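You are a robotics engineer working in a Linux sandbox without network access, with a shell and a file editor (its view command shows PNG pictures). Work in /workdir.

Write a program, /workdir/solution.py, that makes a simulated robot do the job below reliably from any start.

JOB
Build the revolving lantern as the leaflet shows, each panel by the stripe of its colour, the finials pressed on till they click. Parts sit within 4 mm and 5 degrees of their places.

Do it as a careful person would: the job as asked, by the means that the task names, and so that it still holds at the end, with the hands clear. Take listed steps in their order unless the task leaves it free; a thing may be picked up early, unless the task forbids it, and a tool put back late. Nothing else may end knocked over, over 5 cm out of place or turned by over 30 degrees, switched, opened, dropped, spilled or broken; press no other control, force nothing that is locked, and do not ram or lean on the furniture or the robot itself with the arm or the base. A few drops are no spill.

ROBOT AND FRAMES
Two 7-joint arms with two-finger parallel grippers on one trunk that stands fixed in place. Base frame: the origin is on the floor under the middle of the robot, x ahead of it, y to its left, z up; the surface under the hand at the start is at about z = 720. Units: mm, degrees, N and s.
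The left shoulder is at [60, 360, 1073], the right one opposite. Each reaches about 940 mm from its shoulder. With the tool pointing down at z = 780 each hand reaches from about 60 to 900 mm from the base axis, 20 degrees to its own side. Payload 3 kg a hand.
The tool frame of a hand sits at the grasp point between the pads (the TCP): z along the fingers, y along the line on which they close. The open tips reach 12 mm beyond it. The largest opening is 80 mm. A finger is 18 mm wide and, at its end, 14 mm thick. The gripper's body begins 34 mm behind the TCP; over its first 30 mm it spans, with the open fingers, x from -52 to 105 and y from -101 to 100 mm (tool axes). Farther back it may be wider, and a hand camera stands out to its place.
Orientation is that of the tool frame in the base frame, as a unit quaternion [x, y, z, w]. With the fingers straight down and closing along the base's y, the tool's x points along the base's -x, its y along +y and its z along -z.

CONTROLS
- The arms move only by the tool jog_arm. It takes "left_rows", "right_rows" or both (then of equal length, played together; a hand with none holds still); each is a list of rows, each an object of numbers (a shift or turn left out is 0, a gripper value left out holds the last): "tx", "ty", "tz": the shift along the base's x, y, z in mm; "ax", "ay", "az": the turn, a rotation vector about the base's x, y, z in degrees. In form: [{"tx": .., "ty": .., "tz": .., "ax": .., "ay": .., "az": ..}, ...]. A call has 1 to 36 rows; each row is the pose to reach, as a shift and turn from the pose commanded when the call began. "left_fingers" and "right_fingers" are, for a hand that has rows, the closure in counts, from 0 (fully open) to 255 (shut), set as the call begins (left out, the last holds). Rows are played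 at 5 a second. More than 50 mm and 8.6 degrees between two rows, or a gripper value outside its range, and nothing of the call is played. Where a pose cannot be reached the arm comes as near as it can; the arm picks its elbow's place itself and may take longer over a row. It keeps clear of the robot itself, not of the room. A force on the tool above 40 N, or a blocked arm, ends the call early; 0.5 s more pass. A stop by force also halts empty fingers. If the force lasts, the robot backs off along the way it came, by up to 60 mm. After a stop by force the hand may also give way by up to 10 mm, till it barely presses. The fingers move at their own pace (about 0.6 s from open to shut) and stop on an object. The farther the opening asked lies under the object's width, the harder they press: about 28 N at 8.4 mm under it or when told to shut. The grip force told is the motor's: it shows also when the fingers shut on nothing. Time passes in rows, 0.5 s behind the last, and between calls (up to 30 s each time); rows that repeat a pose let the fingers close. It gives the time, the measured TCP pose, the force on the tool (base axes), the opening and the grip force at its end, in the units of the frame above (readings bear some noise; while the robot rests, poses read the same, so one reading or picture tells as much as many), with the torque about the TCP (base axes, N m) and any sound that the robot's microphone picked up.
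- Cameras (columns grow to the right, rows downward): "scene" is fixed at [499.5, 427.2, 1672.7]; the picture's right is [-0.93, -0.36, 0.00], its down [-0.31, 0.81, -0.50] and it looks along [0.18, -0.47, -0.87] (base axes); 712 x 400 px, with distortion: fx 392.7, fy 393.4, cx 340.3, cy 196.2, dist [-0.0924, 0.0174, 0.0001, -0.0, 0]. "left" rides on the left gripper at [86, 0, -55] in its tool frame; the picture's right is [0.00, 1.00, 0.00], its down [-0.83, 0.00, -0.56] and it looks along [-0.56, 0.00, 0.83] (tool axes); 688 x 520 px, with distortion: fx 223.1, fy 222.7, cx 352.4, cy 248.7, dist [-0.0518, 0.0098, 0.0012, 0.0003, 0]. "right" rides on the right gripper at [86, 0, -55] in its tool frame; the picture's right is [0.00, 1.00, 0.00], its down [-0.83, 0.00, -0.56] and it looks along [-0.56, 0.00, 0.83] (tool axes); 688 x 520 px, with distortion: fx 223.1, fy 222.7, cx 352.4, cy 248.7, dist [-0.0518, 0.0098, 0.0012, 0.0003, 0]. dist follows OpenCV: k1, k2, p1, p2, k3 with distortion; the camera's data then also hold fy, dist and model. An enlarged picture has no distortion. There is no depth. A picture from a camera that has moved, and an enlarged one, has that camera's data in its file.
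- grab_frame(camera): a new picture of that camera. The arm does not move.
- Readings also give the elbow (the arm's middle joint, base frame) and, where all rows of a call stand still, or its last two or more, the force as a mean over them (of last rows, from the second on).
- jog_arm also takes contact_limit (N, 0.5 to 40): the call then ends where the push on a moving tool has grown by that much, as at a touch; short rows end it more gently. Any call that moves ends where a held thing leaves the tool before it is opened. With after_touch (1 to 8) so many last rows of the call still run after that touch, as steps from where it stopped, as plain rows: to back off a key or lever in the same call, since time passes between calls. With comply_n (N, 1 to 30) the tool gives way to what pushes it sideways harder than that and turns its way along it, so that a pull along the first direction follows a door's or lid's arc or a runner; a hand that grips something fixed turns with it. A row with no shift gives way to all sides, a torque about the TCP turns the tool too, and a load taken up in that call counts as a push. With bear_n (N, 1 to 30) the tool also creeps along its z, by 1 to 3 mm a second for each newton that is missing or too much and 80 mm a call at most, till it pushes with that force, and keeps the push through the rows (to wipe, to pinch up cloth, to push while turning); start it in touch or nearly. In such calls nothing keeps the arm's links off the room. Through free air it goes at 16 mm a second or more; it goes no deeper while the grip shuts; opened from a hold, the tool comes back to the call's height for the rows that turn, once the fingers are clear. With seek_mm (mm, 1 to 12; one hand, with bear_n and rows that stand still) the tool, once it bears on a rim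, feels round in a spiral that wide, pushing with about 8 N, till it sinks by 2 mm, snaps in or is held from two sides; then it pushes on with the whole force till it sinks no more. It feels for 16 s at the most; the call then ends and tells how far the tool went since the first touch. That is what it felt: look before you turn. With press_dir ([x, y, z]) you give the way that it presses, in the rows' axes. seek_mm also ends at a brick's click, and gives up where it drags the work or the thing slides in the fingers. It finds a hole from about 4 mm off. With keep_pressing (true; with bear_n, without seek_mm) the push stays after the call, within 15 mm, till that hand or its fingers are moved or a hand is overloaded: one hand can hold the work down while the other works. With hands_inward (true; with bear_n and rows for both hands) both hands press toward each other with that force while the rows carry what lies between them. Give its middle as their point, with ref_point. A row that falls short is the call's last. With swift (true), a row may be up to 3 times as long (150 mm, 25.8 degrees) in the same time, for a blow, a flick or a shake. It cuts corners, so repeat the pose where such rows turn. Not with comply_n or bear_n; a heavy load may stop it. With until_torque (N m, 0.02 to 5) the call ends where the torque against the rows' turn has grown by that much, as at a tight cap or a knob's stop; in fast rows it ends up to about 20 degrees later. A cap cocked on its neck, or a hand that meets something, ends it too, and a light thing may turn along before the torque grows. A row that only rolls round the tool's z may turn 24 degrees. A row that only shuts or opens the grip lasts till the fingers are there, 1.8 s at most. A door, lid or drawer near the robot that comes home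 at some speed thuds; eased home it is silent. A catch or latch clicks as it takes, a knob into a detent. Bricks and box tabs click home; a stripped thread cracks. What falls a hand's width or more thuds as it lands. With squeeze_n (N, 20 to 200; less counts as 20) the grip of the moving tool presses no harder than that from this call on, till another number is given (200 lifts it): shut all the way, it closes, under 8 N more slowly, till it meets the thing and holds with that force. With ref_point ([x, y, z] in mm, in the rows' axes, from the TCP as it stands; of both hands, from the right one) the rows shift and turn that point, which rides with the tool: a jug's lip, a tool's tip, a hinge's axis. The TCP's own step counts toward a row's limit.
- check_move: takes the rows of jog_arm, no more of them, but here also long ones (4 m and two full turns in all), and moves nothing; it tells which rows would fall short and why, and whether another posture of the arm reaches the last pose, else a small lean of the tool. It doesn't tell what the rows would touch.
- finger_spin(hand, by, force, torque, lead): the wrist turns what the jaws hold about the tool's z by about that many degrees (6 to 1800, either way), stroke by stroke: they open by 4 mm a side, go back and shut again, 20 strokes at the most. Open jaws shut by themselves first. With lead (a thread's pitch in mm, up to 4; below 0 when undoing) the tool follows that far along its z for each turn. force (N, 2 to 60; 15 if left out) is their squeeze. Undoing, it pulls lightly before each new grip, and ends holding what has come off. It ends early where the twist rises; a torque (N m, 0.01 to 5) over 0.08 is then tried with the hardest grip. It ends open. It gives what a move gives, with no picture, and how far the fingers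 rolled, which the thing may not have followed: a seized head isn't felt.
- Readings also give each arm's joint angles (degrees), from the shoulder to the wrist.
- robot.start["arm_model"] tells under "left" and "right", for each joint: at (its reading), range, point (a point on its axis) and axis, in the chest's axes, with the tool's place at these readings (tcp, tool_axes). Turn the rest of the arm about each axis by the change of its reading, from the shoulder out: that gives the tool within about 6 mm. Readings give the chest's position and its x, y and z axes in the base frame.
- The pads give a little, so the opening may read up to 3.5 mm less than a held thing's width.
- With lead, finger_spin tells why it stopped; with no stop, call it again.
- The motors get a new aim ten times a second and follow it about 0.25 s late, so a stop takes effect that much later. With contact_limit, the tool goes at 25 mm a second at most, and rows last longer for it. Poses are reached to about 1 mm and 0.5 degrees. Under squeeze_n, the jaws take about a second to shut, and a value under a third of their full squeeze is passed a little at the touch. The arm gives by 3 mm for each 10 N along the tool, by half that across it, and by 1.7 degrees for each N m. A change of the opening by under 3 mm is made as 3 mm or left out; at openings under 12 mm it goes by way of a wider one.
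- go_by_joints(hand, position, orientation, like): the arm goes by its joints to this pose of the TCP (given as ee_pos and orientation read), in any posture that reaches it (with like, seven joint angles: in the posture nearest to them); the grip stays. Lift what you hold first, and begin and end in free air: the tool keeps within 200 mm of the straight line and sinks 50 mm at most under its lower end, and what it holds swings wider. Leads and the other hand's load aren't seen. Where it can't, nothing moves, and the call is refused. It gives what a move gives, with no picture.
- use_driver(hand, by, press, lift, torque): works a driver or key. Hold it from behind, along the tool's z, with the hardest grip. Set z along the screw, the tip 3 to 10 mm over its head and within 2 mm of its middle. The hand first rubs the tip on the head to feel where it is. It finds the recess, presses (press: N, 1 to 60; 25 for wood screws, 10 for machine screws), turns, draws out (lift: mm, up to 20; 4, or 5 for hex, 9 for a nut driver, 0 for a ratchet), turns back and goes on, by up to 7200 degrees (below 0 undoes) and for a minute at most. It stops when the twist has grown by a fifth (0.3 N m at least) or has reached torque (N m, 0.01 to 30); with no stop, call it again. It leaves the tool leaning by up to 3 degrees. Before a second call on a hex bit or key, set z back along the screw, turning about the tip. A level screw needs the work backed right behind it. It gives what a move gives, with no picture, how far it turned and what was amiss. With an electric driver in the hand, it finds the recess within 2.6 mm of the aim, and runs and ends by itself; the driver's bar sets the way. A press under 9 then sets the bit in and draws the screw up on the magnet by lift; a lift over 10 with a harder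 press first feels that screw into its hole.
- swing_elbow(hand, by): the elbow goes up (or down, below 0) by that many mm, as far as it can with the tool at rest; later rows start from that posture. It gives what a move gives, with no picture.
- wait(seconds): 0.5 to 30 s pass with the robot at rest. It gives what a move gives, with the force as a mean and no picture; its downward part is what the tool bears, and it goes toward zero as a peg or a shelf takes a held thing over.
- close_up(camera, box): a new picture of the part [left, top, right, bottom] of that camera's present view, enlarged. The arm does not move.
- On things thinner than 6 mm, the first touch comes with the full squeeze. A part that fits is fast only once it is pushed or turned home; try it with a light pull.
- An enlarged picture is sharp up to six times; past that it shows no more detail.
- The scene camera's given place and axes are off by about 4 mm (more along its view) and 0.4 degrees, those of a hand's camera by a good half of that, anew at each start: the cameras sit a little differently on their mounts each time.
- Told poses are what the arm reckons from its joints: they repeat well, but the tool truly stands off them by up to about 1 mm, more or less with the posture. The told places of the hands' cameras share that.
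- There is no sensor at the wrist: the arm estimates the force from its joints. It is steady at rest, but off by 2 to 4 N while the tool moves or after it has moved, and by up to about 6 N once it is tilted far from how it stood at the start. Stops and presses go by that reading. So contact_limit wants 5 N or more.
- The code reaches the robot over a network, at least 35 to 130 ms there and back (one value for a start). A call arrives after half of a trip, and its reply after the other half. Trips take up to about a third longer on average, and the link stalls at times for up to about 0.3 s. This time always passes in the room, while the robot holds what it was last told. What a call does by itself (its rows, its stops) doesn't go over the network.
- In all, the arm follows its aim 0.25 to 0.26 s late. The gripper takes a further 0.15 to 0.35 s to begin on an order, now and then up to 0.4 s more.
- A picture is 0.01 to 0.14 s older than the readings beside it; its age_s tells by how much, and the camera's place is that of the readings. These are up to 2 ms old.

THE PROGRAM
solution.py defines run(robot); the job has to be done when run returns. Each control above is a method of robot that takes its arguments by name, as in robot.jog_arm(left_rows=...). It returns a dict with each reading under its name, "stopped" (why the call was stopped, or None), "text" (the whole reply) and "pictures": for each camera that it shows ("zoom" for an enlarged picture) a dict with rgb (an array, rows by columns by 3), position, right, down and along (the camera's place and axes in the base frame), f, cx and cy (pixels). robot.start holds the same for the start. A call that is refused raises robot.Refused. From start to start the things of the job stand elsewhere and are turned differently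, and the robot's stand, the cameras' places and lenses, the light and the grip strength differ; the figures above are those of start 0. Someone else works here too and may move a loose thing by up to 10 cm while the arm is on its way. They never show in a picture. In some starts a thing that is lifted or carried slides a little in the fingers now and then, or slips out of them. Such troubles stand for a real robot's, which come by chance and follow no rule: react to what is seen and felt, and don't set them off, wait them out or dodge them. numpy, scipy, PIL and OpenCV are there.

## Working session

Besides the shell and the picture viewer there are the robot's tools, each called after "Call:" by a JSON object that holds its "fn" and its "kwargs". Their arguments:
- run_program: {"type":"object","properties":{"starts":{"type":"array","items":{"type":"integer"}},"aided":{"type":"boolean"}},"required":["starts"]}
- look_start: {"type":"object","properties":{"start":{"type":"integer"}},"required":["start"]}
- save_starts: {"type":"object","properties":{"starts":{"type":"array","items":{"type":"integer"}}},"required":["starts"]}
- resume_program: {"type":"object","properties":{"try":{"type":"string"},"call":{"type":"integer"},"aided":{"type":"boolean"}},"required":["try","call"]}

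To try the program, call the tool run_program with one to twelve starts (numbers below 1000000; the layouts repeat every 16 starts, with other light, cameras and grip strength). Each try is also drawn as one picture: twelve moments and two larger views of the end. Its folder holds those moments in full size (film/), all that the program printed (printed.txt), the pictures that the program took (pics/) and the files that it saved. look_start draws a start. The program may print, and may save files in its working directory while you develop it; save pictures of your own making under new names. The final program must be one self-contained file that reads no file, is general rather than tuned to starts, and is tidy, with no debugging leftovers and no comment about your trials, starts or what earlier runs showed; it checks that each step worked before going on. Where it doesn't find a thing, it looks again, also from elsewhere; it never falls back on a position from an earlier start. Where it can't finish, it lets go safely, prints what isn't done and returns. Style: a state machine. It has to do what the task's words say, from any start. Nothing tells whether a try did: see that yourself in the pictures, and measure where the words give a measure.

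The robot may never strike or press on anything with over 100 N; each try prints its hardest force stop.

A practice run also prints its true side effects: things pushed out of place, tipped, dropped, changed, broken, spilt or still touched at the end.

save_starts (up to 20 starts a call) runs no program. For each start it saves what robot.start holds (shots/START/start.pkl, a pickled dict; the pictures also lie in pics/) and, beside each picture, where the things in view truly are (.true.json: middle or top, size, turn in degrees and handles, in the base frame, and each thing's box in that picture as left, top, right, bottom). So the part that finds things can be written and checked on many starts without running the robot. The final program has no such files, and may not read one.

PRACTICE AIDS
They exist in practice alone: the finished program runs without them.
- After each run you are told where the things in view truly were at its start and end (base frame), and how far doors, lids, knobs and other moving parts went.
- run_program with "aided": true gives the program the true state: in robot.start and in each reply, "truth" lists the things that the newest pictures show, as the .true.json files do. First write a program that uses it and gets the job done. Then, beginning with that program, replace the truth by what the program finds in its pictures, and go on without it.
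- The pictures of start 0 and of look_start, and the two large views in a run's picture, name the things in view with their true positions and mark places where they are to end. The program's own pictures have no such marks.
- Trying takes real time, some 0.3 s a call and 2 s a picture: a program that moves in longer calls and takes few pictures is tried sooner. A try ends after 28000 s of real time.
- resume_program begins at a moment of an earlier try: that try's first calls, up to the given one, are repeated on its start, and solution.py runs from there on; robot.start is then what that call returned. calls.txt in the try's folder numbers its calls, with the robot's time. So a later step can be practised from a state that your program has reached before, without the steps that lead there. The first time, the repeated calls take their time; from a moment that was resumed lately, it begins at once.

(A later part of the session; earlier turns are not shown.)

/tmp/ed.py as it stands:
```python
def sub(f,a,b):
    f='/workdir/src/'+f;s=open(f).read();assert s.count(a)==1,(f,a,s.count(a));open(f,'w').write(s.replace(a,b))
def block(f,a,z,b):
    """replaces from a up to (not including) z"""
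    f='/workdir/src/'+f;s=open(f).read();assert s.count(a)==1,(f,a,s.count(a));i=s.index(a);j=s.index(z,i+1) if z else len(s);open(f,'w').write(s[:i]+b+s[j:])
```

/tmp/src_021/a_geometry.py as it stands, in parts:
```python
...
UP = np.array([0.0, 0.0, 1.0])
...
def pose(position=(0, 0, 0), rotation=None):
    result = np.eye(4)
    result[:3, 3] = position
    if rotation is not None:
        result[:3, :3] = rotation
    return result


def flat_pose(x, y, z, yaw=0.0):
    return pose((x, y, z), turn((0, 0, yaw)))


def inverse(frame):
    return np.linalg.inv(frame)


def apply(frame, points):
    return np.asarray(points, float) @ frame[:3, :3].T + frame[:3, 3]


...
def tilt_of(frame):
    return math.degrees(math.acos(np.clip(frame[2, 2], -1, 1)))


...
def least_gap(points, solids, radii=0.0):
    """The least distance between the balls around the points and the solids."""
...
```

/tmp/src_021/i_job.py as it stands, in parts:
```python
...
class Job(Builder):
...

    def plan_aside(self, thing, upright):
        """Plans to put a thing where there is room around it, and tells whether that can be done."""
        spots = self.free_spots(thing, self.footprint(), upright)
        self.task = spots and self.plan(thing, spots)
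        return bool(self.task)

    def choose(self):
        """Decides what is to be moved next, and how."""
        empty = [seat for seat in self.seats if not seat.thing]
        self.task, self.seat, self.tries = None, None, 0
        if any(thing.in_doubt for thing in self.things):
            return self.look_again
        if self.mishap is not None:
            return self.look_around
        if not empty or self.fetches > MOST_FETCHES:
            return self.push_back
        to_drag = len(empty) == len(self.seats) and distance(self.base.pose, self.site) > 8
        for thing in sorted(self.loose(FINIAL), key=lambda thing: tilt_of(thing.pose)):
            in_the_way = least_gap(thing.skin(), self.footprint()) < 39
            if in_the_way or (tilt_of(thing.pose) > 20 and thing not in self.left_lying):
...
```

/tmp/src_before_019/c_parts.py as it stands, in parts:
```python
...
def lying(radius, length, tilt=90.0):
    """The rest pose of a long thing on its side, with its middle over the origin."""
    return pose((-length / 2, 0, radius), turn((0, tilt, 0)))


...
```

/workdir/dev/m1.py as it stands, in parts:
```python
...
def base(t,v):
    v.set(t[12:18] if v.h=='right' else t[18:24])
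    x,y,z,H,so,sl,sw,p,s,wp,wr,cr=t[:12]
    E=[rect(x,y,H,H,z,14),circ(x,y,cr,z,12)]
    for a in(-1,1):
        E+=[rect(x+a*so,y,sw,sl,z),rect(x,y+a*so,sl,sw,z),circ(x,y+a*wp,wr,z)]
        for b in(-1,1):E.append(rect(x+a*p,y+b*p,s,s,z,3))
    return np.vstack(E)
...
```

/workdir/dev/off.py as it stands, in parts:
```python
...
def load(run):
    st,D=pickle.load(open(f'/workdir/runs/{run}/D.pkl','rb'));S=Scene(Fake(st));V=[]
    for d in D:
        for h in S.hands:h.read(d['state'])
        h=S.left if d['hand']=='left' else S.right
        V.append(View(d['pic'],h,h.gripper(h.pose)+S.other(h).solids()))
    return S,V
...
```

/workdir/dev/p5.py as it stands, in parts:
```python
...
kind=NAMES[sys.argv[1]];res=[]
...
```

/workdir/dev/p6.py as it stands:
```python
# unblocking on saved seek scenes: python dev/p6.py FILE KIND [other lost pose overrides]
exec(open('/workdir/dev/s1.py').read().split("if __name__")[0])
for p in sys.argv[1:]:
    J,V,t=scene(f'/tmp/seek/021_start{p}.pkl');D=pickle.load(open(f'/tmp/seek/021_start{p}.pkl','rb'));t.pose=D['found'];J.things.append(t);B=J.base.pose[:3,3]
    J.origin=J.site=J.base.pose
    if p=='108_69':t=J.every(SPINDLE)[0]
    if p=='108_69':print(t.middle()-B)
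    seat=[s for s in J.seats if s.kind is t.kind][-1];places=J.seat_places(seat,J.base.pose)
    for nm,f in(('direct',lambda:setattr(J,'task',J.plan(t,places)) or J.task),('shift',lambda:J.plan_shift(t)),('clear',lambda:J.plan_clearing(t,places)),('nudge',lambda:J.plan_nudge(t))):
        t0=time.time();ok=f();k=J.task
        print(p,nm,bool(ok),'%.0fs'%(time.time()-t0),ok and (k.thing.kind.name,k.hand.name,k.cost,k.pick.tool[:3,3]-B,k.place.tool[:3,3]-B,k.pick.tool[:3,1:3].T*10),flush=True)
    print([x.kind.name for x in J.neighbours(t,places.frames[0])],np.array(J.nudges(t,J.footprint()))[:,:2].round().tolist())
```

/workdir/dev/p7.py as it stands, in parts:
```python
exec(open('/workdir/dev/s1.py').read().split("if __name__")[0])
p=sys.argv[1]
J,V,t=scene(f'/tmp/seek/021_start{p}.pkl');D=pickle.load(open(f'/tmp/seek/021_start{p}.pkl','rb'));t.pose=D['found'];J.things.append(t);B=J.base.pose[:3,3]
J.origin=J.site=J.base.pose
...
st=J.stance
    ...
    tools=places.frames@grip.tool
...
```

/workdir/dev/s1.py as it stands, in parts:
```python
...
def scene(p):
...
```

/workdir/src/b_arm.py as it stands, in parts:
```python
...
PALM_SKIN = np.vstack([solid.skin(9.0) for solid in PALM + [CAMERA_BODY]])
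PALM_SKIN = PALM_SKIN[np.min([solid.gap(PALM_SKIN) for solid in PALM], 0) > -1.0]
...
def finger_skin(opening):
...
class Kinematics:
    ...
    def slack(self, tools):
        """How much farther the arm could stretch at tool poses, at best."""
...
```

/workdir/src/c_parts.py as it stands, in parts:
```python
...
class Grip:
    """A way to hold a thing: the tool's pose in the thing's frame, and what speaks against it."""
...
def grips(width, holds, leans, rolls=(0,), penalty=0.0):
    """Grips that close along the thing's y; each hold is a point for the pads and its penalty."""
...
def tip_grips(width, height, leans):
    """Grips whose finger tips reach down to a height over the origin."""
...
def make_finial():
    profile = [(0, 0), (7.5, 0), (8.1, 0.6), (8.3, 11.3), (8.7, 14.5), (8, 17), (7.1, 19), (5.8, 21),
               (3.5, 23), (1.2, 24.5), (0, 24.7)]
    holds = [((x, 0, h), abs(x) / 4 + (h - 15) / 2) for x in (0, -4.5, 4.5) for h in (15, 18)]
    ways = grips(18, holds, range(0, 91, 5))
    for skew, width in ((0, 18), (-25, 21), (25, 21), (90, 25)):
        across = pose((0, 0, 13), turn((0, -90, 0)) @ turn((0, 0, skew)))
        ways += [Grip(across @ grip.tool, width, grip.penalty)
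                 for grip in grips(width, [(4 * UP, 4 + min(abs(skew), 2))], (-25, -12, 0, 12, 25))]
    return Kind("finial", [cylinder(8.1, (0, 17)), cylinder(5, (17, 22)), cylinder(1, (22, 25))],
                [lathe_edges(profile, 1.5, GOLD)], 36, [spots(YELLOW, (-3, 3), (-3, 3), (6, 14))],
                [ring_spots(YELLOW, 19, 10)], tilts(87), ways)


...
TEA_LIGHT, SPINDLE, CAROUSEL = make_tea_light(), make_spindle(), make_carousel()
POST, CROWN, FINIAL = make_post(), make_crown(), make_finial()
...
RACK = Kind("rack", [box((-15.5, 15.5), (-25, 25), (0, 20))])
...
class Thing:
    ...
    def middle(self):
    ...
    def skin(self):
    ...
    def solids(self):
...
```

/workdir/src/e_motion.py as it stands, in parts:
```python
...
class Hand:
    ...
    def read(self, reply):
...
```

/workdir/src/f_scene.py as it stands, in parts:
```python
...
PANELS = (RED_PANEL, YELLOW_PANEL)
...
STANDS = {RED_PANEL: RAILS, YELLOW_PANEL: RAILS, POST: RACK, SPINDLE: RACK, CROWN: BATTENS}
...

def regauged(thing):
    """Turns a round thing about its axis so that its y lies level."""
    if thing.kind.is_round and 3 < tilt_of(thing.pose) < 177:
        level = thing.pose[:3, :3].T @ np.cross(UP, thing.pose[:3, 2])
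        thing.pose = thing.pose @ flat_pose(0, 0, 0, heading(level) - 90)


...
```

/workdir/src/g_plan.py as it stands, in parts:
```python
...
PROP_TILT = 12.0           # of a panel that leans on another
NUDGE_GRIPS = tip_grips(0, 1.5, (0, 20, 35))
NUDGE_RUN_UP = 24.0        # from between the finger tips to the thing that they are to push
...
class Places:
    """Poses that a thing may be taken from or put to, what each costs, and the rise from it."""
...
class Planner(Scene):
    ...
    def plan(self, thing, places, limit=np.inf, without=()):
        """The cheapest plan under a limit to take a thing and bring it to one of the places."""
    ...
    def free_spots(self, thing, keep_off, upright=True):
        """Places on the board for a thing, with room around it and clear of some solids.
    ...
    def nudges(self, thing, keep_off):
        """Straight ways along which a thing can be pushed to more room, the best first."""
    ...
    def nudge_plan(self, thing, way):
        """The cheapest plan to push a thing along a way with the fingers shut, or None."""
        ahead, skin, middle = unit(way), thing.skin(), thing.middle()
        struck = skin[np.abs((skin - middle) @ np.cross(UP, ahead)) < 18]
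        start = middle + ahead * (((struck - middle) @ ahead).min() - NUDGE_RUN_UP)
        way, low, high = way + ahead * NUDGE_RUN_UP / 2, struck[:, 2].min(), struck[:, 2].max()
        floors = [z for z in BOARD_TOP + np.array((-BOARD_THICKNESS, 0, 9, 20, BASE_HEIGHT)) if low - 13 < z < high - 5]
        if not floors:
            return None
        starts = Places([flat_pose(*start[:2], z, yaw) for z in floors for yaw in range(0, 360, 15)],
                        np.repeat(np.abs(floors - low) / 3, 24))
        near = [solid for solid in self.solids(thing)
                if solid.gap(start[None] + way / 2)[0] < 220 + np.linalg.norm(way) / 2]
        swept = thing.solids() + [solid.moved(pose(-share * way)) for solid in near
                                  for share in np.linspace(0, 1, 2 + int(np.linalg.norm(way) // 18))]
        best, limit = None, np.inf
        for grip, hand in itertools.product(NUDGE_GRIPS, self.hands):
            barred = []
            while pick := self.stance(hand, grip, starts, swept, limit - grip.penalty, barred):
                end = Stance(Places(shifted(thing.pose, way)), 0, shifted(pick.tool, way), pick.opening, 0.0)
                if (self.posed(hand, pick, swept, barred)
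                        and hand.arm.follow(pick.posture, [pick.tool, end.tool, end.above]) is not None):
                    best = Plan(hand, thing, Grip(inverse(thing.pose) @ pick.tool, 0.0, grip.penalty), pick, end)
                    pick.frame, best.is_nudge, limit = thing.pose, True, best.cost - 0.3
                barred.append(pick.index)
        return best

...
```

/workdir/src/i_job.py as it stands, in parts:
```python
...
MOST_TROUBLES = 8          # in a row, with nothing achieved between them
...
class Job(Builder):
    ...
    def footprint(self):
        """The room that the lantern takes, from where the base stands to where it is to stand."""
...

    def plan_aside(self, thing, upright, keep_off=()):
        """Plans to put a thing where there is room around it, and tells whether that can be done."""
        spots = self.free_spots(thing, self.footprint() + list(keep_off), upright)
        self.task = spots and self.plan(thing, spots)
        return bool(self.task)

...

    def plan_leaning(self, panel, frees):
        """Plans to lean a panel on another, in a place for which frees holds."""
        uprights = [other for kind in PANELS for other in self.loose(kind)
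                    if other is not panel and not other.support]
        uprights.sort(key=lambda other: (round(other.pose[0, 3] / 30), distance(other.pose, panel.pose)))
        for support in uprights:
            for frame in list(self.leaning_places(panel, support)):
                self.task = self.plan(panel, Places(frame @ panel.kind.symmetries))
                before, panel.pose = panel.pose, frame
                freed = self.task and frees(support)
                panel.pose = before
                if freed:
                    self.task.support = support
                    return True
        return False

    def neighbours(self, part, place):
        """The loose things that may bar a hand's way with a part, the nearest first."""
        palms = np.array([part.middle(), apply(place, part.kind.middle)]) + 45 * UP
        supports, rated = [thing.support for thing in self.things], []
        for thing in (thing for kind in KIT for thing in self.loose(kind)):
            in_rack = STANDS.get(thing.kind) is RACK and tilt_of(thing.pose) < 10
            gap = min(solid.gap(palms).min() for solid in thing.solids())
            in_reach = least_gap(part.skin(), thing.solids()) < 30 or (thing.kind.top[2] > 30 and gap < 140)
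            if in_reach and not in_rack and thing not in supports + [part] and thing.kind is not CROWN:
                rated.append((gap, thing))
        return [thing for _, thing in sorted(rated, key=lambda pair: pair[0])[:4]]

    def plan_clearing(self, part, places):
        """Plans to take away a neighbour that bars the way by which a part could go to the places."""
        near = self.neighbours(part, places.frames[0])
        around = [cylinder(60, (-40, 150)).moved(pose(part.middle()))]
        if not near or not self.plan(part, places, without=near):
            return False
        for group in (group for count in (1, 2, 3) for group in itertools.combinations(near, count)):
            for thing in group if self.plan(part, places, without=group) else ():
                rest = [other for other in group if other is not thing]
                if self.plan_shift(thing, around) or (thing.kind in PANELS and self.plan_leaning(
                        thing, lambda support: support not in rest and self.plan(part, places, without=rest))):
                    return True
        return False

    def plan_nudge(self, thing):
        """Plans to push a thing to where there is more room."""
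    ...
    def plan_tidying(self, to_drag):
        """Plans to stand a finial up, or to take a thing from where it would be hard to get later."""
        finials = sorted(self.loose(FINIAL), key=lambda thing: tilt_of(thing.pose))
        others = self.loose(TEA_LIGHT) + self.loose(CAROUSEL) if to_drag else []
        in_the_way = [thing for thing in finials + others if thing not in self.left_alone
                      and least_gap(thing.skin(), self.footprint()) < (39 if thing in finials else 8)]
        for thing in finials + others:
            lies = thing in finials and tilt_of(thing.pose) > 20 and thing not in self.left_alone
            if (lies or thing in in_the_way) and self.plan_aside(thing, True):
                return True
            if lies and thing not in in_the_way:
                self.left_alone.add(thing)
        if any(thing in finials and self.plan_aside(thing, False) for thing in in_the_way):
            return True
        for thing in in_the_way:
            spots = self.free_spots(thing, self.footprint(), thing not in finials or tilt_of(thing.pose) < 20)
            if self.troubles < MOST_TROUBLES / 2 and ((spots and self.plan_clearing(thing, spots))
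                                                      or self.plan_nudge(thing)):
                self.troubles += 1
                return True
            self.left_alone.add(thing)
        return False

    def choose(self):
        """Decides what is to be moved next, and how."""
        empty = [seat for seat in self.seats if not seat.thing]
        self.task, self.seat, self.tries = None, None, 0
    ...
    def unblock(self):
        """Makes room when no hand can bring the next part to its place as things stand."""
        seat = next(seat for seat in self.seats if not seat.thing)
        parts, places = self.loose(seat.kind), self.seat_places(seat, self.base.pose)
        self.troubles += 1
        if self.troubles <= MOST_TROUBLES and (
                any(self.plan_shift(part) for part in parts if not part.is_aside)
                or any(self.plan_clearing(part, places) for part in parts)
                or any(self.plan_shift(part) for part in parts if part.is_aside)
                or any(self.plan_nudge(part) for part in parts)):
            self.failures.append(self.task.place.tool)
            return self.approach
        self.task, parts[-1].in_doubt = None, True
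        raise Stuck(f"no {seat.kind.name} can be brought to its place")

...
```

```bash
cd /workdir && python - <<'EOF'
exec(open('/workdir/dev/ed.py').read())
sub('src/g_plan.py','NUDGE_GRIPS = tip_grips(0, 1.5, (0, 20, 35))','NUDGE_GRIPS = tip_grips(0, 1.5, (0, 8, 15, 25, 35))')
sub('src/g_plan.py','''        starts = Places([flat_pose(*start[:2], z, yaw) for z in floors for yaw in range(0, 360, 15)],
                        np.repeat(np.abs(floors - low) / 3, 24))
''','''        choices = list(itertools.product(floors[:2], (0, -5, 5), range(0, 360, 15)))
        starts = Places([flat_pose(*(start + off * np.cross(UP, ahead))[:2], z, yaw) for z, off, yaw in choices],
                        [abs(z - low) / 3 + abs(off) / 3 for z, off, _ in choices])
''')
sub('src/i_job.py','''                or any(self.plan_clearing(part, places) for part in parts)
''','''                or any(self.plan_clearing(part, places) for part in parts)
                or any(self.plan_clearing(part, self.free_spots(part, self.footprint(), part.kind not in STANDS))
                       for part in parts if tilt_of(part.pose) > 20 and part.kind not in PANELS + (CROWN,))
''')
sub('src/i_job.py','''        near = self.neighbours(part, places.frames[0])
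''','''        near = places and self.neighbours(part, places.frames[0])
''')
sub('src/i_job.py','''((spots and self.plan_clearing(thing, spots))
                                                      or self.plan_nudge(thing)):''','''(self.plan_clearing(thing, spots) or self.plan_nudge(thing)):''')
sub('dev/p6.py',"('clear',lambda:J.plan_clearing(t,places)),","('clear',lambda:J.plan_clearing(t,places)),('clear2',lambda:J.plan_clearing(t,J.free_spots(t,J.footprint(),t.kind not in STANDS))),")
EOF
cat dev/ed.py; (timeout 550 python dev/p6.py 104_72 > /tmp/a.txt 2>&1 &) ; timeout 550 python dev/p6.py 111_48; cat /tmp/a.txt
```

```text
def sub(f,a,b):
    f='/workdir/src/'+f;s=open(f).read();assert s.count(a)==1,(f,a,s.count(a));open(f,'w').write(s.replace(a,b))
def block(f,a,z,b):
    """replaces from a up to (not including) z"""
    f='/workdir/src/'+f;s=open(f).read();assert s.count(a)==1,(f,a,s.count(a));i=s.index(a);j=s.index(z,i+1) if z else len(s);open(f,'w').write(s[:i]+b+s[j:])
111_48 direct False 0s None
111_48 shift False 1s False
111_48 clear False 0s False
111_48 nudge False 95s False
['yellow panel', 'red panel'] [[-111.0, -30.0], [-120.0, 0.0], [-108.0, -62.0], [-110.0, -110.0], [-126.0, 34.0], [-78.0, -134.0], [-60.0, 0.0], [-58.0, -16.0], [-58.0, 16.0], [-52.0, -30.0], [-35.0, 20.0], [-21.0, 21.0], [-42.0, -42.0], [-15.0, 26.0], [-56.0, 33.0], [-8.0, 29.0], [28.0, 28.0], [0.0, 30.0], [18.0, 30.0], [8.0, 29.0], [-46.0, 46.0], [-30.0, -52.0], [-57.0, 100.0], [46.0, 46.0]]
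104_72 direct False 1s None
104_72 shift False 1s False
104_72 clear False 0s False
104_72 nudge False 28s False
[] [[0.0, 155.0], [-0.0, -105.0]]Traceback (most recent call last):
  File "<stdin>", line 2, in <module>
  File "<string>", line 2, in sub
FileNotFoundError: [Errno 2] No such file or directory: '/workdir/src/src/g_plan.py'
```

```bash
cd /workdir && python - <<'EOF'
exec(open('/workdir/dev/ed.py').read())
sub('g_plan.py','NUDGE_GRIPS = tip_grips(0, 1.5, (0, 20, 35))','NUDGE_GRIPS = tip_grips(0, 1.5, (0, 8, 15, 25, 35))')
sub('g_plan.py','''        starts = Places([flat_pose(*start[:2], z, yaw) for z in floors for yaw in range(0, 360, 15)],
                        np.repeat(np.abs(floors - low) / 3, 24))
''','''        choices = list(itertools.product(floors[:3], (0, -5, 5), range(0, 360, 15)))
        starts = Places([flat_pose(*(start + off * np.cross(UP, ahead))[:2], z, yaw) for z, off, yaw in choices],
                        [abs(z - low) / 3 + abs(off) / 3 for z, off, _ in choices])
''')
sub('i_job.py','''                or any(self.plan_clearing(part, places) for part in parts)
''','''                or any(self.plan_clearing(part, places) for part in parts)
                or any(self.plan_clearing(part, self.free_spots(part, self.footprint(), part.kind not in STANDS))
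                       for part in parts if tilt_of(part.pose) > 20 and part.kind not in PANELS + (CROWN,))
''')
sub('i_job.py','''        near = self.neighbours(part, places.frames[0])
''','''        near = places and self.neighbours(part, places.frames[0])
''')
sub('i_job.py','''((spots and self.plan_clearing(thing, spots))
                                                      or self.plan_nudge(thing)):''','''(self.plan_clearing(thing, spots) or self.plan_nudge(thing)):''')
sub('../dev/p6.py',"('clear',lambda:J.plan_clearing(t,places)),","('clear',lambda:J.plan_clearing(t,places)),('clear2',lambda:J.plan_clearing(t,J.free_spots(t,J.footprint(),t.kind not in STANDS))),")
EOF
(timeout 550 python dev/p6.py 104_72 > /tmp/a.txt 2>&1 &) ; timeout 550 python dev/p6.py 111_48; cat /tmp/a.txt
```

```text
111_48 direct False 0s None
111_48 shift False 1s False
111_48 clear False 0s False
111_48 clear2 False 0s False
111_48 nudge False 388s False
['yellow panel', 'red panel'] [[-111.0, -30.0], [-120.0, 0.0], [-108.0, -62.0], [-110.0, -110.0], [-126.0, 34.0], [-78.0, -134.0], [-60.0, 0.0], [-58.0, -16.0], [-58.0, 16.0], [-52.0, -30.0], [-35.0, 20.0], [-21.0, 21.0], [-42.0, -42.0], [-15.0, 26.0], [-56.0, 33.0], [-8.0, 29.0], [28.0, 28.0], [0.0, 30.0], [18.0, 30.0], [8.0, 29.0], [-46.0, 46.0], [-30.0, -52.0], [-57.0, 100.0], [46.0, 46.0]]
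104_72 direct False 1s None
104_72 shift False 1s False
104_72 clear False 0s False
104_72 clear2 False 0s False
104_72 nudge False 150s False
[] [[0.0, 155.0], [-0.0, -105.0]]
```

```bash
cd /workdir && python - <<'EOF'
exec(open('/workdir/dev/ed.py').read())
block('i_job.py','    def plan_aside(','    def plan_leaning(','''    def plan_aside(self, thing, upright):
        """Plans to put a thing where there is room around it, and tells whether that can be done."""
        spots = self.free_spots(thing, self.footprint(), upright)
        self.task = spots and self.plan(thing, spots)
        return bool(self.task)

    def asides(self, thing, keep_off=()):
        """The places with room for a thing, for each way of standing or lying that suits its kind."""
        fallen = thing.kind not in PANELS + (CROWN,) and tilt_of(thing.pose) > 10
        manners = [True] * (thing.kind not in STANDS) + [False] * (fallen or thing.kind is FINIAL)
        return filter(None, (self.free_spots(thing, self.footprint() + list(keep_off), upright)
                             for upright in manners))

    def plan_shift(self, thing, keep_off=()):
        """Plans to put a thing aside in any way that suits its kind."""
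        self.task = next(filter(None, (self.plan(thing, spots) for spots in self.asides(thing, keep_off))), None)
        return bool(self.task)

''')
sub('i_job.py','''                or any(self.plan_clearing(part, self.free_spots(part, self.footprint(), part.kind not in STANDS))
                       for part in parts if tilt_of(part.pose) > 20 and part.kind not in PANELS + (CROWN,))
''','''                or any(self.plan_clearing(part, spots) for part in parts if not part.is_aside
                       for spots in self.asides(part))
''')
sub('i_job.py','''        near = places and self.neighbours(part, places.frames[0])
''','''        near = self.neighbours(part, places.frames[0])
''')
sub('i_job.py','''            spots = self.free_spots(thing, self.footprint(), thing not in finials or tilt_of(thing.pose) < 20)
            if self.troubles < MOST_TROUBLES / 2 and (self.plan_clearing(thing, spots) or self.plan_nudge(thing)):''','''            if self.troubles < MOST_TROUBLES / 2 and (
                    any(self.plan_clearing(thing, spots) for spots in self.asides(thing)) or self.plan_nudge(thing)):''')
sub('../dev/p6.py',"J.plan_clearing(t,J.free_spots(t,J.footprint(),t.kind not in STANDS))","any(J.plan_clearing(t,s) for s in J.asides(t))")
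sub('../dev/p6.py',"k.pick.tool[:3,1:3].T*10),flush=True)","k.pick.tool[:3,1:3].T*10),flush=True)\n        if ok:break")
EOF
(timeout 550 python dev/p7.py 104_72 1 > /tmp/a.txt 2>&1 &) ; timeout 300 python dev/p6.py 111_48; cat /tmp/a.txt
```

```text
111_48 direct False 0s None
111_48 shift False 1s False
111_48 clear False 0s False
111_48 clear2 True 3s ('yellow panel', 'right', np.float64(3.8692891171155335), array([ -42. , -245. ,  110.4]), array([ -35.9, -292.5,  110.8]), array([[-10. ,  -0. ,   0.3],
       [ -0.3,   0. , -10. ]]))
['yellow panel', 'red panel'] [[-111.0, -30.0], [-120.0, 0.0], [-108.0, -62.0], [-110.0, -110.0], [-126.0, 34.0], [-78.0, -134.0], [-60.0, 0.0], [-58.0, -16.0], [-58.0, 16.0], [-52.0, -30.0], [-35.0, 20.0], [-21.0, 21.0], [-42.0, -42.0], [-15.0, 26.0], [-56.0, 33.0], [-8.0, 29.0], [28.0, 28.0], [0.0, 30.0], [18.0, 30.0], [8.0, 29.0], [-46.0, 46.0], [-30.0, -52.0], [-57.0, 100.0], [46.0, 46.0]]
```

```bash
sleep 60; cat /tmp/a.txt
```

```text
(no output)
```

```bash
sleep 45; cat /tmp/a.txt; pgrep -fa p7.py; cd /workdir; sed -n 111,206p src/a_geometry.py
```

```text
8645 timeout 550 python dev/p7.py 104_72 1
class Solid:
    """A box or an upright cylinder in the frame of the thing that it belongs to."""

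    def __init__(self, frame, half, is_round=False):
        self.frame, self.half, self.is_round = frame, np.asarray(half, float), is_round
        self.reach = float(np.linalg.norm(self.half))

    def moved(self, frame):
        return Solid(frame @ self.frame, self.half, self.is_round)

    def gap(self, points):
        """The signed distance of each point from the surface."""
        local = (points - self.frame[:3, 3]) @ self.frame[:3, :3]
        if self.is_round:
            over = np.stack([np.hypot(local[:, 0], local[:, 1]) - self.half[0],
                             np.abs(local[:, 2]) - self.half[2]], 1)
        else:
            over = np.abs(local) - self.half
        return np.sqrt((np.maximum(over, 0) ** 2).sum(1)) + np.minimum(over.max(1), 0)

    def hides(self, eye, points, grown=0.0):
        """Which of the points lie behind this solid as seen from the eye."""
        start = (eye - self.frame[:3, 3]) @ self.frame[:3, :3]
        way = (points - eye) @ self.frame[:3, :3]
        way = np.where(np.abs(way) < 1e-9, 1e-9, way)
        half = self.half + grown
        one, other = (-half - start) / way, (half - start) / way
        enter, leave = np.minimum(one, other).max(1), np.maximum(one, other).min(1)
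        if self.is_round:
            square = (way[:, :2] ** 2).sum(1)
            middle = -(way[:, :2] @ start[:2]) / square
            spread = middle ** 2 - (start[:2] @ start[:2] - half[0] ** 2) / square
            spread = np.sqrt(np.maximum(spread, 0))
            enter, leave = np.maximum(enter, middle - spread), np.minimum(leave, middle + spread)
        return (enter < leave) & (enter < 1) & (leave > 0)

    def outline(self, grown):
        """Points whose convex hull is the solid, grown by a margin."""
        across = (circle(12) if self.is_round
                  else np.array([(x, y, 0) for x in (-1, 0, 1) for y in (-1, 0, 1)]))
        points = np.vstack([across + z * UP for z in (-1, 0, 1)])
        return apply(self.frame, points * (self.half + grown))

    def skin(self, spacing):
        """Points on the surface, at most the spacing apart."""
        def ticks(half):
            return np.linspace(-half, half, math.ceil(2 * half / spacing) + 1)

        if self.is_round:
            radius = self.half[0]
            rings = [(radius, z) for z in ticks(self.half[2])]
            rings += [(r, side * self.half[2]) for side in (-1, 1)
                      for r in np.arange(radius - spacing, 0, -spacing)]
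            points = [r * circle(max(6, math.ceil(6.3 * r / spacing))) + z * UP for r, z in rings]
            return apply(self.frame, np.vstack(points))
        grid = np.stack(np.meshgrid(*[ticks(half) for half in self.half]), -1).reshape(-1, 3)
        return apply(self.frame, grid[(np.abs(grid) > self.half - 1e-6).any(1)])


def box(x, y, z):
    """A box from the ranges that it spans."""
    spans = np.array([x, y, z], float)
    return Solid(pose(spans.mean(1)), np.abs(spans[:, 1] - spans[:, 0]) / 2)


def cylinder(radius, z):
    return Solid(pose((0, 0, (z[0] + z[1]) / 2)), (radius, radius, abs(z[1] - z[0]) / 2), True)


def least_gap(points, solids, radii=0.0):
    """The least distance between the balls around the points and the solids."""
    low, high = points.min(0), points.max(0)
    margin, least = np.max(radii) + 40.0, 40.0
    for solid in solids:
        middle = solid.frame[:3, 3]
        extent = np.abs(solid.frame[:3, :3]) @ solid.half + margin
        if (middle + extent > low).all() and (middle - extent < high).all():
            least = min(least, float((solid.gap(points) - radii).min()))
    return least


def hidden(eye, points, solids, grown=0.0):
    """Which of the points some solid hides from the eye."""
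    result = np.zeros(len(points), bool)
    if not len(points):
        return result
    middle = points.mean(0)
    way, spread = middle - eye, float(np.linalg.norm(points - middle, axis=1).max())
    for solid in solids:
        offset = solid.frame[:3, 3] - eye
        share = min(max(offset @ way / (way @ way), 0.0), 1.0)
        if np.linalg.norm(offset - share * way) < solid.reach + spread + 2:
            result |= solid.hides(eye, points, grown)
    return result
```

```bash
sleep 30; cat /tmp/a.txt; pgrep -fa p7.py
```

```text
8645 timeout 550 python dev/p7.py 104_72 1
```

```bash
sleep 40; cat /tmp/a.txt; pgrep -fa p7.py; uptime
```

```text
8645 timeout 550 python dev/p7.py 104_72 1
 20:45:28 up  9:55,  0 users,  load average: 1.01, 1.08, 1.10
```

```bash
cd /workdir && pkill -f p7.py; python - <<'EOF'
exec(open('/workdir/dev/ed.py').read())
block('i_job.py','    def asides(','    def plan_leaning(','''    def asides(self, thing, keep_off=()):
        """The places with room for a thing, standing if it can stand by itself, or else lying."""
        can_lie = thing.kind in (POST, SPINDLE, FINIAL) or (thing.kind not in STANDS and tilt_of(thing.pose) > 10)
        return filter(None, (self.free_spots(thing, self.footprint() + list(keep_off), upright)
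                             for upright in [True] * (thing.kind not in STANDS) + [False] * can_lie))

    def plan_shift(self, thing, keep_off=()):
        """Plans to put a thing aside in any way that suits its kind."""
        self.task = next(filter(None, (self.plan(thing, spots) for spots in self.asides(thing, keep_off))), None)
        return bool(self.task)

''')
sub('i_job.py','''            in_rack = STANDS.get(thing.kind) is RACK and tilt_of(thing.pose) < 10
''','')
sub('i_job.py','''            if in_reach and not in_rack and thing not in supports + [part] and thing.kind is not CROWN:
                rated.append((gap, thing))
''','''            if in_reach and thing not in supports + [part] and thing.kind is not CROWN:
                rated.append((gap + 60 * is_racked(thing), thing))
''')
sub('i_job.py','''        self.troubles += 1
        if self.troubles <= MOST_TROUBLES and (
                any(self.plan_shift(part) for part in parts if not part.is_aside)
                or any(self.plan_clearing(part, places) for part in parts)
                or any(self.plan_clearing(part, spots) for part in parts if not part.is_aside
                       for spots in self.asides(part))
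                or any(self.plan_shift(part) for part in parts if part.is_aside)
''','''        strays = [part for part in parts if not part.is_aside and not is_racked(part)]
        self.troubles += 1
        if self.troubles <= MOST_TROUBLES and (
                any(self.plan_shift(part) for part in strays)
                or any(self.plan_clearing(part, places) for part in parts)
                or any(self.plan_clearing(part, spots) for part in strays for spots in self.asides(part))
                or any(self.plan_shift(part) for part in parts if part not in strays)
''')
sub('i_job.py','''or any(self.plan_nudge(part) for part in parts)):''','''or any(self.plan_nudge(part) for part in parts if not is_racked(part))):''')
sub('f_scene.py','''def regauged(thing):''','''def is_racked(thing):
    return STANDS.get(thing.kind) is RACK and tilt_of(thing.pose) < 10


def regauged(thing):''')
sub('g_plan.py','NUDGE_GRIPS = tip_grips(0, 1.5, (0, 8, 15, 25, 35))','NUDGE_GRIPS = tip_grips(0, 1.5, (0, 15, 30))')
sub('g_plan.py','''        choices = list(itertools.product(floors[:3], (0, -5, 5), range(0, 360, 15)))
        starts = Places([flat_pose(*(start + off * np.cross(UP, ahead))[:2], z, yaw) for z, off, yaw in choices],
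                        [abs(z - low) / 3 + abs(off) / 3 for z, off, _ in choices])
''','''        starts = Places([flat_pose(*start[:2], z, yaw) for z in floors for yaw in range(0, 360, 15)],
                        np.repeat(np.abs(floors - low) / 3, 24))
''')
EOF
(timeout 550 python -u dev/p6.py 107_144 > /tmp/a.txt 2>&1 &) ; timeout 300 python -u dev/p6.py 104_72; cat /tmp/a.txt; cat dev/p5.py
```

```text
104_72 direct False 1s None
104_72 shift False 1s False
104_72 clear False 1s False
104_72 clear2 False 1s False
104_72 nudge False 28s False
['post', 'post', 'post', 'post'] [[0.0, 155.0], [-0.0, -105.0]]
107_144 direct False 4s None
107_144 shift False 7s False
107_144 clear False 0s False
107_144 clear2 False 7s False
107_144 nudge False 0s False
Traceback (most recent call last):
  File "/workdir/dev/p6.py", line 13, in <module>
    print([x.kind.name for x in J.neighbours(t,places.frames[0])],np.array(J.nudges(t,J.footprint()))[:,:2].round().tolist())
                                                                  ~~~~~~~~~~~~~~~~~~~~~~~~~~~~~~~~~~~^^^^^^
IndexError: too many indices for array: array is 1-dimensional, but 2 were indexed
# random drops: python dev/p5.py KIND N
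exec(open('/workdir/dev/p1.py').read().split("if __name__")[0])
kind=NAMES[sys.argv[1]];res=[]
for trial in range(int(sys.argv[2])):
    rng=np.random.default_rng(trial);s=int(rng.integers(16));J,B=true_job(s);J.origin=J.base.pose
    J.base.pose=J.site=shifted(J.origin,(-37*(B[0]>800),0,0))
    seats=[x for x in J.seats if x.kind is kind];last=seats[rng.integers(len(seats))]
    for f,y in zip(J.every(FINIAL),(-150,-100,60,110)):f.pose=pose(B+(-183,y,0))
    for seat in J.seats[:J.seats.index(last)]:seat.thing=J.loose(seat.kind)[0];seat.thing.pose=J.base.pose@seat.local
    for t in J.loose(TEA_LIGHT)+J.loose(CAROUSEL):
        if t.pose[0,3]>B[0]:t.pose=pose(B+(-150,-300,0))
    part=J.loose(kind)[0]
    while True:
        rest=kind.rests[1 if kind is not TEA_LIGHT else rng.integers(1,3)] if kind is not CROWN else np.eye(4)
        part.pose=flat_pose(*B+(rng.uniform(-180,90),rng.uniform(-300,300),0),rng.uniform(0,360))@rest
        if least_gap(part.skin(),J.solids(part,J.board))>.5 and (np.abs(part.middle()-J.board.pose[:3,3])[0]<150):break
    regauged(part);out=[s,(part.middle()-B)[:2].round(),'top to %.0f tilt %.0f'%(heading(part.pose[:3,2]),tilt_of(part.pose))];t0=time.time()
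    try:
        for n in range(6):
            st=J.choose()
            if st==J.unblock:st=st()
            p=J.task;th=p.thing;th.pose=p.place.frame;th.support=p.support;J.left_alone.discard(th)
            if not J.seat and tilt_of(th.pose)<30 and th.kind not in STANDS:th.pose=flat_pose(*th.pose[:2,3],732)
            out.append('%s %s c%.0f %s;'%(th.kind.name[:4],p.hand.name[0],p.cost,'SEAT' if J.seat else 't%.0f'%tilt_of(th.pose)))
            if J.seat:J.seat.thing=th
            if J.seat and th is part:break
        else:out.append('FAIL loop')
    except Trouble as e:
        starts=Places(part.pose@kind.symmetries);pk=[]
        for nm,sol in(('all',J.solids(part)),('board',[TABLE]+J.board.solids())):
            c=[(g,h,J.stance(h,g,starts,sol,np.inf,[])) for g in kind.grips for h in J.hands];c=[x for x in c if x[2]];pk.append(len(c))
            if nm=='all':pk.append(sum(J.posed(h,st,sol,[]) for g,h,st in c))
        sp=J.free_spots(part,J.footprint(),False)
        out.append('FAIL picks/posed/free %s spots %s'%(pk,sp and len(sp.frames)))
    print(*out,'%.0fs'%(time.time()-t0),flush=True)
```

```bash
cd /workdir && python - <<'EOF'
exec(open('/workdir/dev/ed.py').read())
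sub('c_parts.py','''        ways += [Grip(across @ grip.tool, width, grip.penalty)
                 for grip in grips(width, [(4 * UP, 4 + min(abs(skew), 2))], (-25, -12, 0, 12, 25))]
''','''        holds = [((x, 0, 4), 4 + min(abs(skew), 2) + abs(x)) for x in ((0, -4, 4) if skew else (0,))]
        ways += [Grip(across @ grip.tool, width, grip.penalty) for grip in grips(width, holds, (-25, -12, 0, 12, 25))]
''')
sub('../dev/p6.py',"np.array(J.nudges(t,J.footprint()))[:,:2].round().tolist()","len(J.nudges(t,J.footprint()))")
sub('../dev/p5.py',"th.pose=p.place.frame;th.support=p.support;","th.pose=p.place.frame;th.support=p.support;th.is_aside=not p.is_nudge;regauged(th);")
sub('../dev/p5.py',"'SEAT' if J.seat else","'SEAT' if J.seat else 'NUDGE' if p.is_nudge else")
EOF
(timeout 550 python -u dev/p5.py post 14 > /tmp/a.txt 2>&1 &) ; timeout 300 python -u dev/p6.py 107_144; timeout 250 python -u dev/p5.py light 10; cat /tmp/a.txt
```

```text
107_144 direct False 6s None
107_144 shift False 13s False
107_144 clear False 0s False
107_144 clear2 False 12s False
107_144 nudge False 0s False
[] 0
13 [-169. -290.] top to -67 tilt 137 tea  r c15 t90; tea  r c9 SEAT; 8s
7 [-173.  152.] top to -166 tilt 137 tea  r c12 t90; tea  r c7 SEAT; 7s
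13 [ 81. 110.] top to 141 tilt 90 tea  r c3 SEAT; FAIL picks/posed/free [0, 0, 0] spots 336 4s
12 [-149.  -65.] top to -174 tilt 137 tea  r c3 SEAT; tea  r c12 t90; tea  r c7 SEAT; 8s
11 [  84. -251.] top to -141 tilt 137 red  r c4 t12; tea  r c18 t90; tea  r c11 SEAT; 9s
10 [ -41. -129.] top to 19 tilt 90 yell r c4 t12; tea  r c12 t90; tea  r c7 SEAT; 8s
7 [ -9. 105.] top to 119 tilt 90 tea  l c11 NUDGE; tea  l c11 t90; tea  r c7 SEAT; 41s
15 [  56. -297.] top to -64 tilt 137 red  r c6 t12; red  r c4 t12; red  r c5 t12; red  r c6 t12; red  r c7 t12; red  r c6 t12; FAIL loop 76s
11 [-94. 173.] top to -47 tilt 90 tea  r c3 SEAT; tea  r c17 SEAT; 5s
6 [-17. 167.] top to -102 tilt 137 tea  r c19 t90; tea  r c7 SEAT; 5s
13 [ -75. -219.] top to -100 tilt 90 post l c1 SEAT; red  r c4 t12; post r c16 SEAT; 3s
7 [  33. -118.] top to 163 tilt 90 post l c1 SEAT; FAIL picks/posed/free [0, 0, 43] spots 156 35s
13 [ 81. 110.] top to 141 tilt 90 post r c3 SEAT; post l c1 SEAT; post l c13 SEAT; 1s
12 [-22. 143.] top to -16 tilt 90 post r c2 SEAT; post r c1 SEAT; post r c1 SEAT; post l c21 t90; post l c11 SEAT; 5s
11 [-16. 123.] top to -21 tilt 90 post l c20 t90; post l c13 SEAT; 2s
10 [-165.  -70.] top to 147 tilt 90 post r c10 SEAT; 0s
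7 [-91. 108.] top to 44 tilt 90 post l c1 SEAT; post l c10 SEAT; 0s
15 [ 89. 176.] top to -136 tilt 90 post l c1 SEAT; FAIL picks/posed/free [0, 0, 0] spots 180 1s
11 [ -80. -129.] top to 6 tilt 90 post r c2 SEAT; post l c1 SEAT; post r c16 t90; post r c9 SEAT; 3s
6 [ 66. 125.] top to -160 tilt 90 FAIL picks/posed/free [0, 0, 15] spots 132 2s
12 [  65. -164.] top to -53 tilt 90 red  r c4 t12; post r c21 t90; post r c14 SEAT; 4s
2 [-106. -217.] top to -76 tilt 90 post l c3 SEAT; post l c4 SEAT; post l c1 SEAT; post r c20 t90; post l c5 SEAT; 5s
9 [  76. -186.] top to 65 tilt 90 post r c2 SEAT; post l c1 SEAT; FAIL picks/posed/free [0, 0, 10] spots 132 25s
14 [84. 23.] top to -95 tilt 90 FAIL picks/posed/free [0, 0, 0] spots 84 9s
```

```bash
cd /workdir && cat > dev/p7.py <<'EOF'
exec(open('/workdir/dev/s1.py').read().split("if __name__")[0])
p=sys.argv[1]
J,V,t=scene(f'/tmp/seek/021_start{p}.pkl');D=pickle.load(open(f'/tmp/seek/021_start{p}.pkl','rb'));t.pose=D['found'];J.things.append(t);B=J.base.pose[:3,3]
J.origin=J.site=J.base.pose;sol=J.solids(t)
print(least_gap(t.skin(),J.board.solids()),t.skin()[:,2].min(),apply(inverse(J.board.pose),t.middle()))
out=[]
for g in t.kind.grips:
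    tools=t.pose@t.kind.symmetries@g.tool;ok=tools[:,2,2]<-.7
    for x in tools[ok]:
        out.append((min(least_gap(apply(x,PALM_SKIN),sol)-2,least_gap(apply(x,finger_skin(g.width+7)),sol)),least_gap(apply(x,PALM_SKIN),sol),g.width,g.penalty,J.right.arm.slack(x[None])[0],x[:3,1],x[:3,2]))
for o in sorted(out,key=lambda o:-o[0])[:8]:print(o)
EOF
python dev/p7.py 107_144
```

```text
-1.9464815783862548 718.0040542761054 [-169.9 -195.7    6.6]
(-1.9045535044759845, 26.603202882812553, 25, 10.6, np.float64(300.4147859838044), array([0.2, 1. , 0.1]), array([ 0.1,  0.1, -1. ]))
(-1.9045535044759845, 26.6032028828126, 25, 11.6, np.float64(300.4147859838044), array([-0.2, -1. , -0.1]), array([ 0.1,  0.1, -1. ]))
(-2.023962321968014, 28.232306140016263, 25, 11.25, np.float64(307.5262784213594), array([0.2, 1. , 0.1]), array([ 0.1,  0.1, -1. ]))
(-2.023962321968014, 28.232306140016263, 25, 12.25, np.float64(307.5262784213594), array([-0.2, -1. , -0.1]), array([ 0.1,  0.1, -1. ]))
(-2.2280490877494623, 23.24867793539849, 25, 11.25, np.float64(278.8230807512668), array([0.2, 1. , 0.1]), array([-0.1,  0.1, -1. ]))
(-2.2280490877494623, 23.24867793539849, 25, 12.25, np.float64(278.8230807512668), array([-0.2, -1. , -0.1]), array([-0.1,  0.1, -1. ]))
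(-2.296248280841837, 25.28238963510302, 25, 10.0, np.float64(295.40705928223144), array([0.2, 1. , 0.1]), array([ 0. ,  0.1, -1. ]))
(-2.3951560668696854, 21.65584072136909, 25, 10.6, np.float64(270.03735596040605), array([0.2, 1. , 0.1]), array([-0.1,  0.1, -1. ]))
```

```bash
cd /workdir && python - <<'EOF'
exec(open('/workdir/dev/ed.py').read())
sub('c_parts.py','''        holds = [((x, 0, 4), 4 + min(abs(skew), 2) + abs(x)) for x in ((0, -4, 4) if skew else (0,))]
        ways += [Grip(across @ grip.tool, width, grip.penalty) for grip in grips(width, holds, (-25, -12, 0, 12, 25))]
''','''        ways += [Grip(across @ grip.tool, width, grip.penalty)
                 for grip in grips(width, [(4 * UP, 4 + min(abs(skew), 2))], (-25, -12, 0, 12, 25))]
''')
EOF
python dev/build.py dev; python -c "import ast;ast.parse(open('solution.py').read())"; cat dev/y1.py; (timeout 560 python -u dev/y1.py fresh 019_start32 019_start35 > /tmp/a.txt 2>&1 &); timeout 560 python -u dev/y1.py fresh 019_start37 019_start40; sleep 5; cat /tmp/a.txt
```

```text
2659 lines
exec(open('/workdir/dev/replay.py').read())
for run in sys.argv[2:]:
    Q={}
    def note(self,what,thing=None,**k):
        if what=='find':Q[id(thing)]=k['quality']
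        if what in('site','task'):raise Stop()
    J,G=replay(run,10**6,note,fresh=sys.argv[1]=='fresh');yo=G['yaw_of'];w=G['wrapped'];by=yo(J.board.pose)
    P=sorted(J.every(G['POST']),key=lambda t:t.pose[1,3])
    print(run,'board %.1f base %.1f'%(by,w(yo(J.base.pose)-by,180)),'posts',' '.join('%.0f/t%.1f/q%.2f'%(w(yo(t.pose)-by,90),G['tilt_of'](t.pose),Q.get(id(t),0)) for t in P),'|',' '.join('%s%.2f'%(t.kind.name[0],Q[id(t)]) for t in J.things if id(t) in Q and t not in P),flush=True)
019_start37 board -0.2 base 0.1 posts 0/t0.1/q0.68 -1/t0.1/q0.69 0/t0.4/q0.67 2/t0.2/q0.74 | b0.63 l0.80 r0.58 r0.61 y0.59 y0.56 c0.77 c0.69 s0.71 t0.72 t0.83 f0.75 f0.60 f0.76 f0.79
019_start40 board -0.1 base 0.1 posts -3/t0.1/q0.64 0/t0.0/q0.70 0/t0.1/q0.70 2/t0.2/q0.69 | b0.65 l0.89 r0.58 r0.60 y0.64 y0.51 c0.76 c0.72 s0.64 t0.81 t0.80 f0.88 f0.71 f0.75 f0.81
019_start32 board -0.0 base 0.0 posts -0/t0.0/q0.66 -2/t0.0/q0.67 2/t0.2/q0.68 2/t0.3/q0.71 | b0.76 l0.87 r0.60 r0.58 y0.55 y0.59 c0.76 c0.70 s0.68 t0.69 t0.75 f0.85 f0.81 f0.82 f0.82
019_start35 board 0.0 base -0.0 posts 0/t0.1/q0.70 -2/t0.2/q0.72 -2/t0.0/q0.73 2/t0.2/q0.73 | b0.77 l0.89 r0.70 r0.60 y0.63 y0.65 c0.78 c0.58 s0.70 t0.70 t0.73 f0.87 f0.86 f0.85 f0.84
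```

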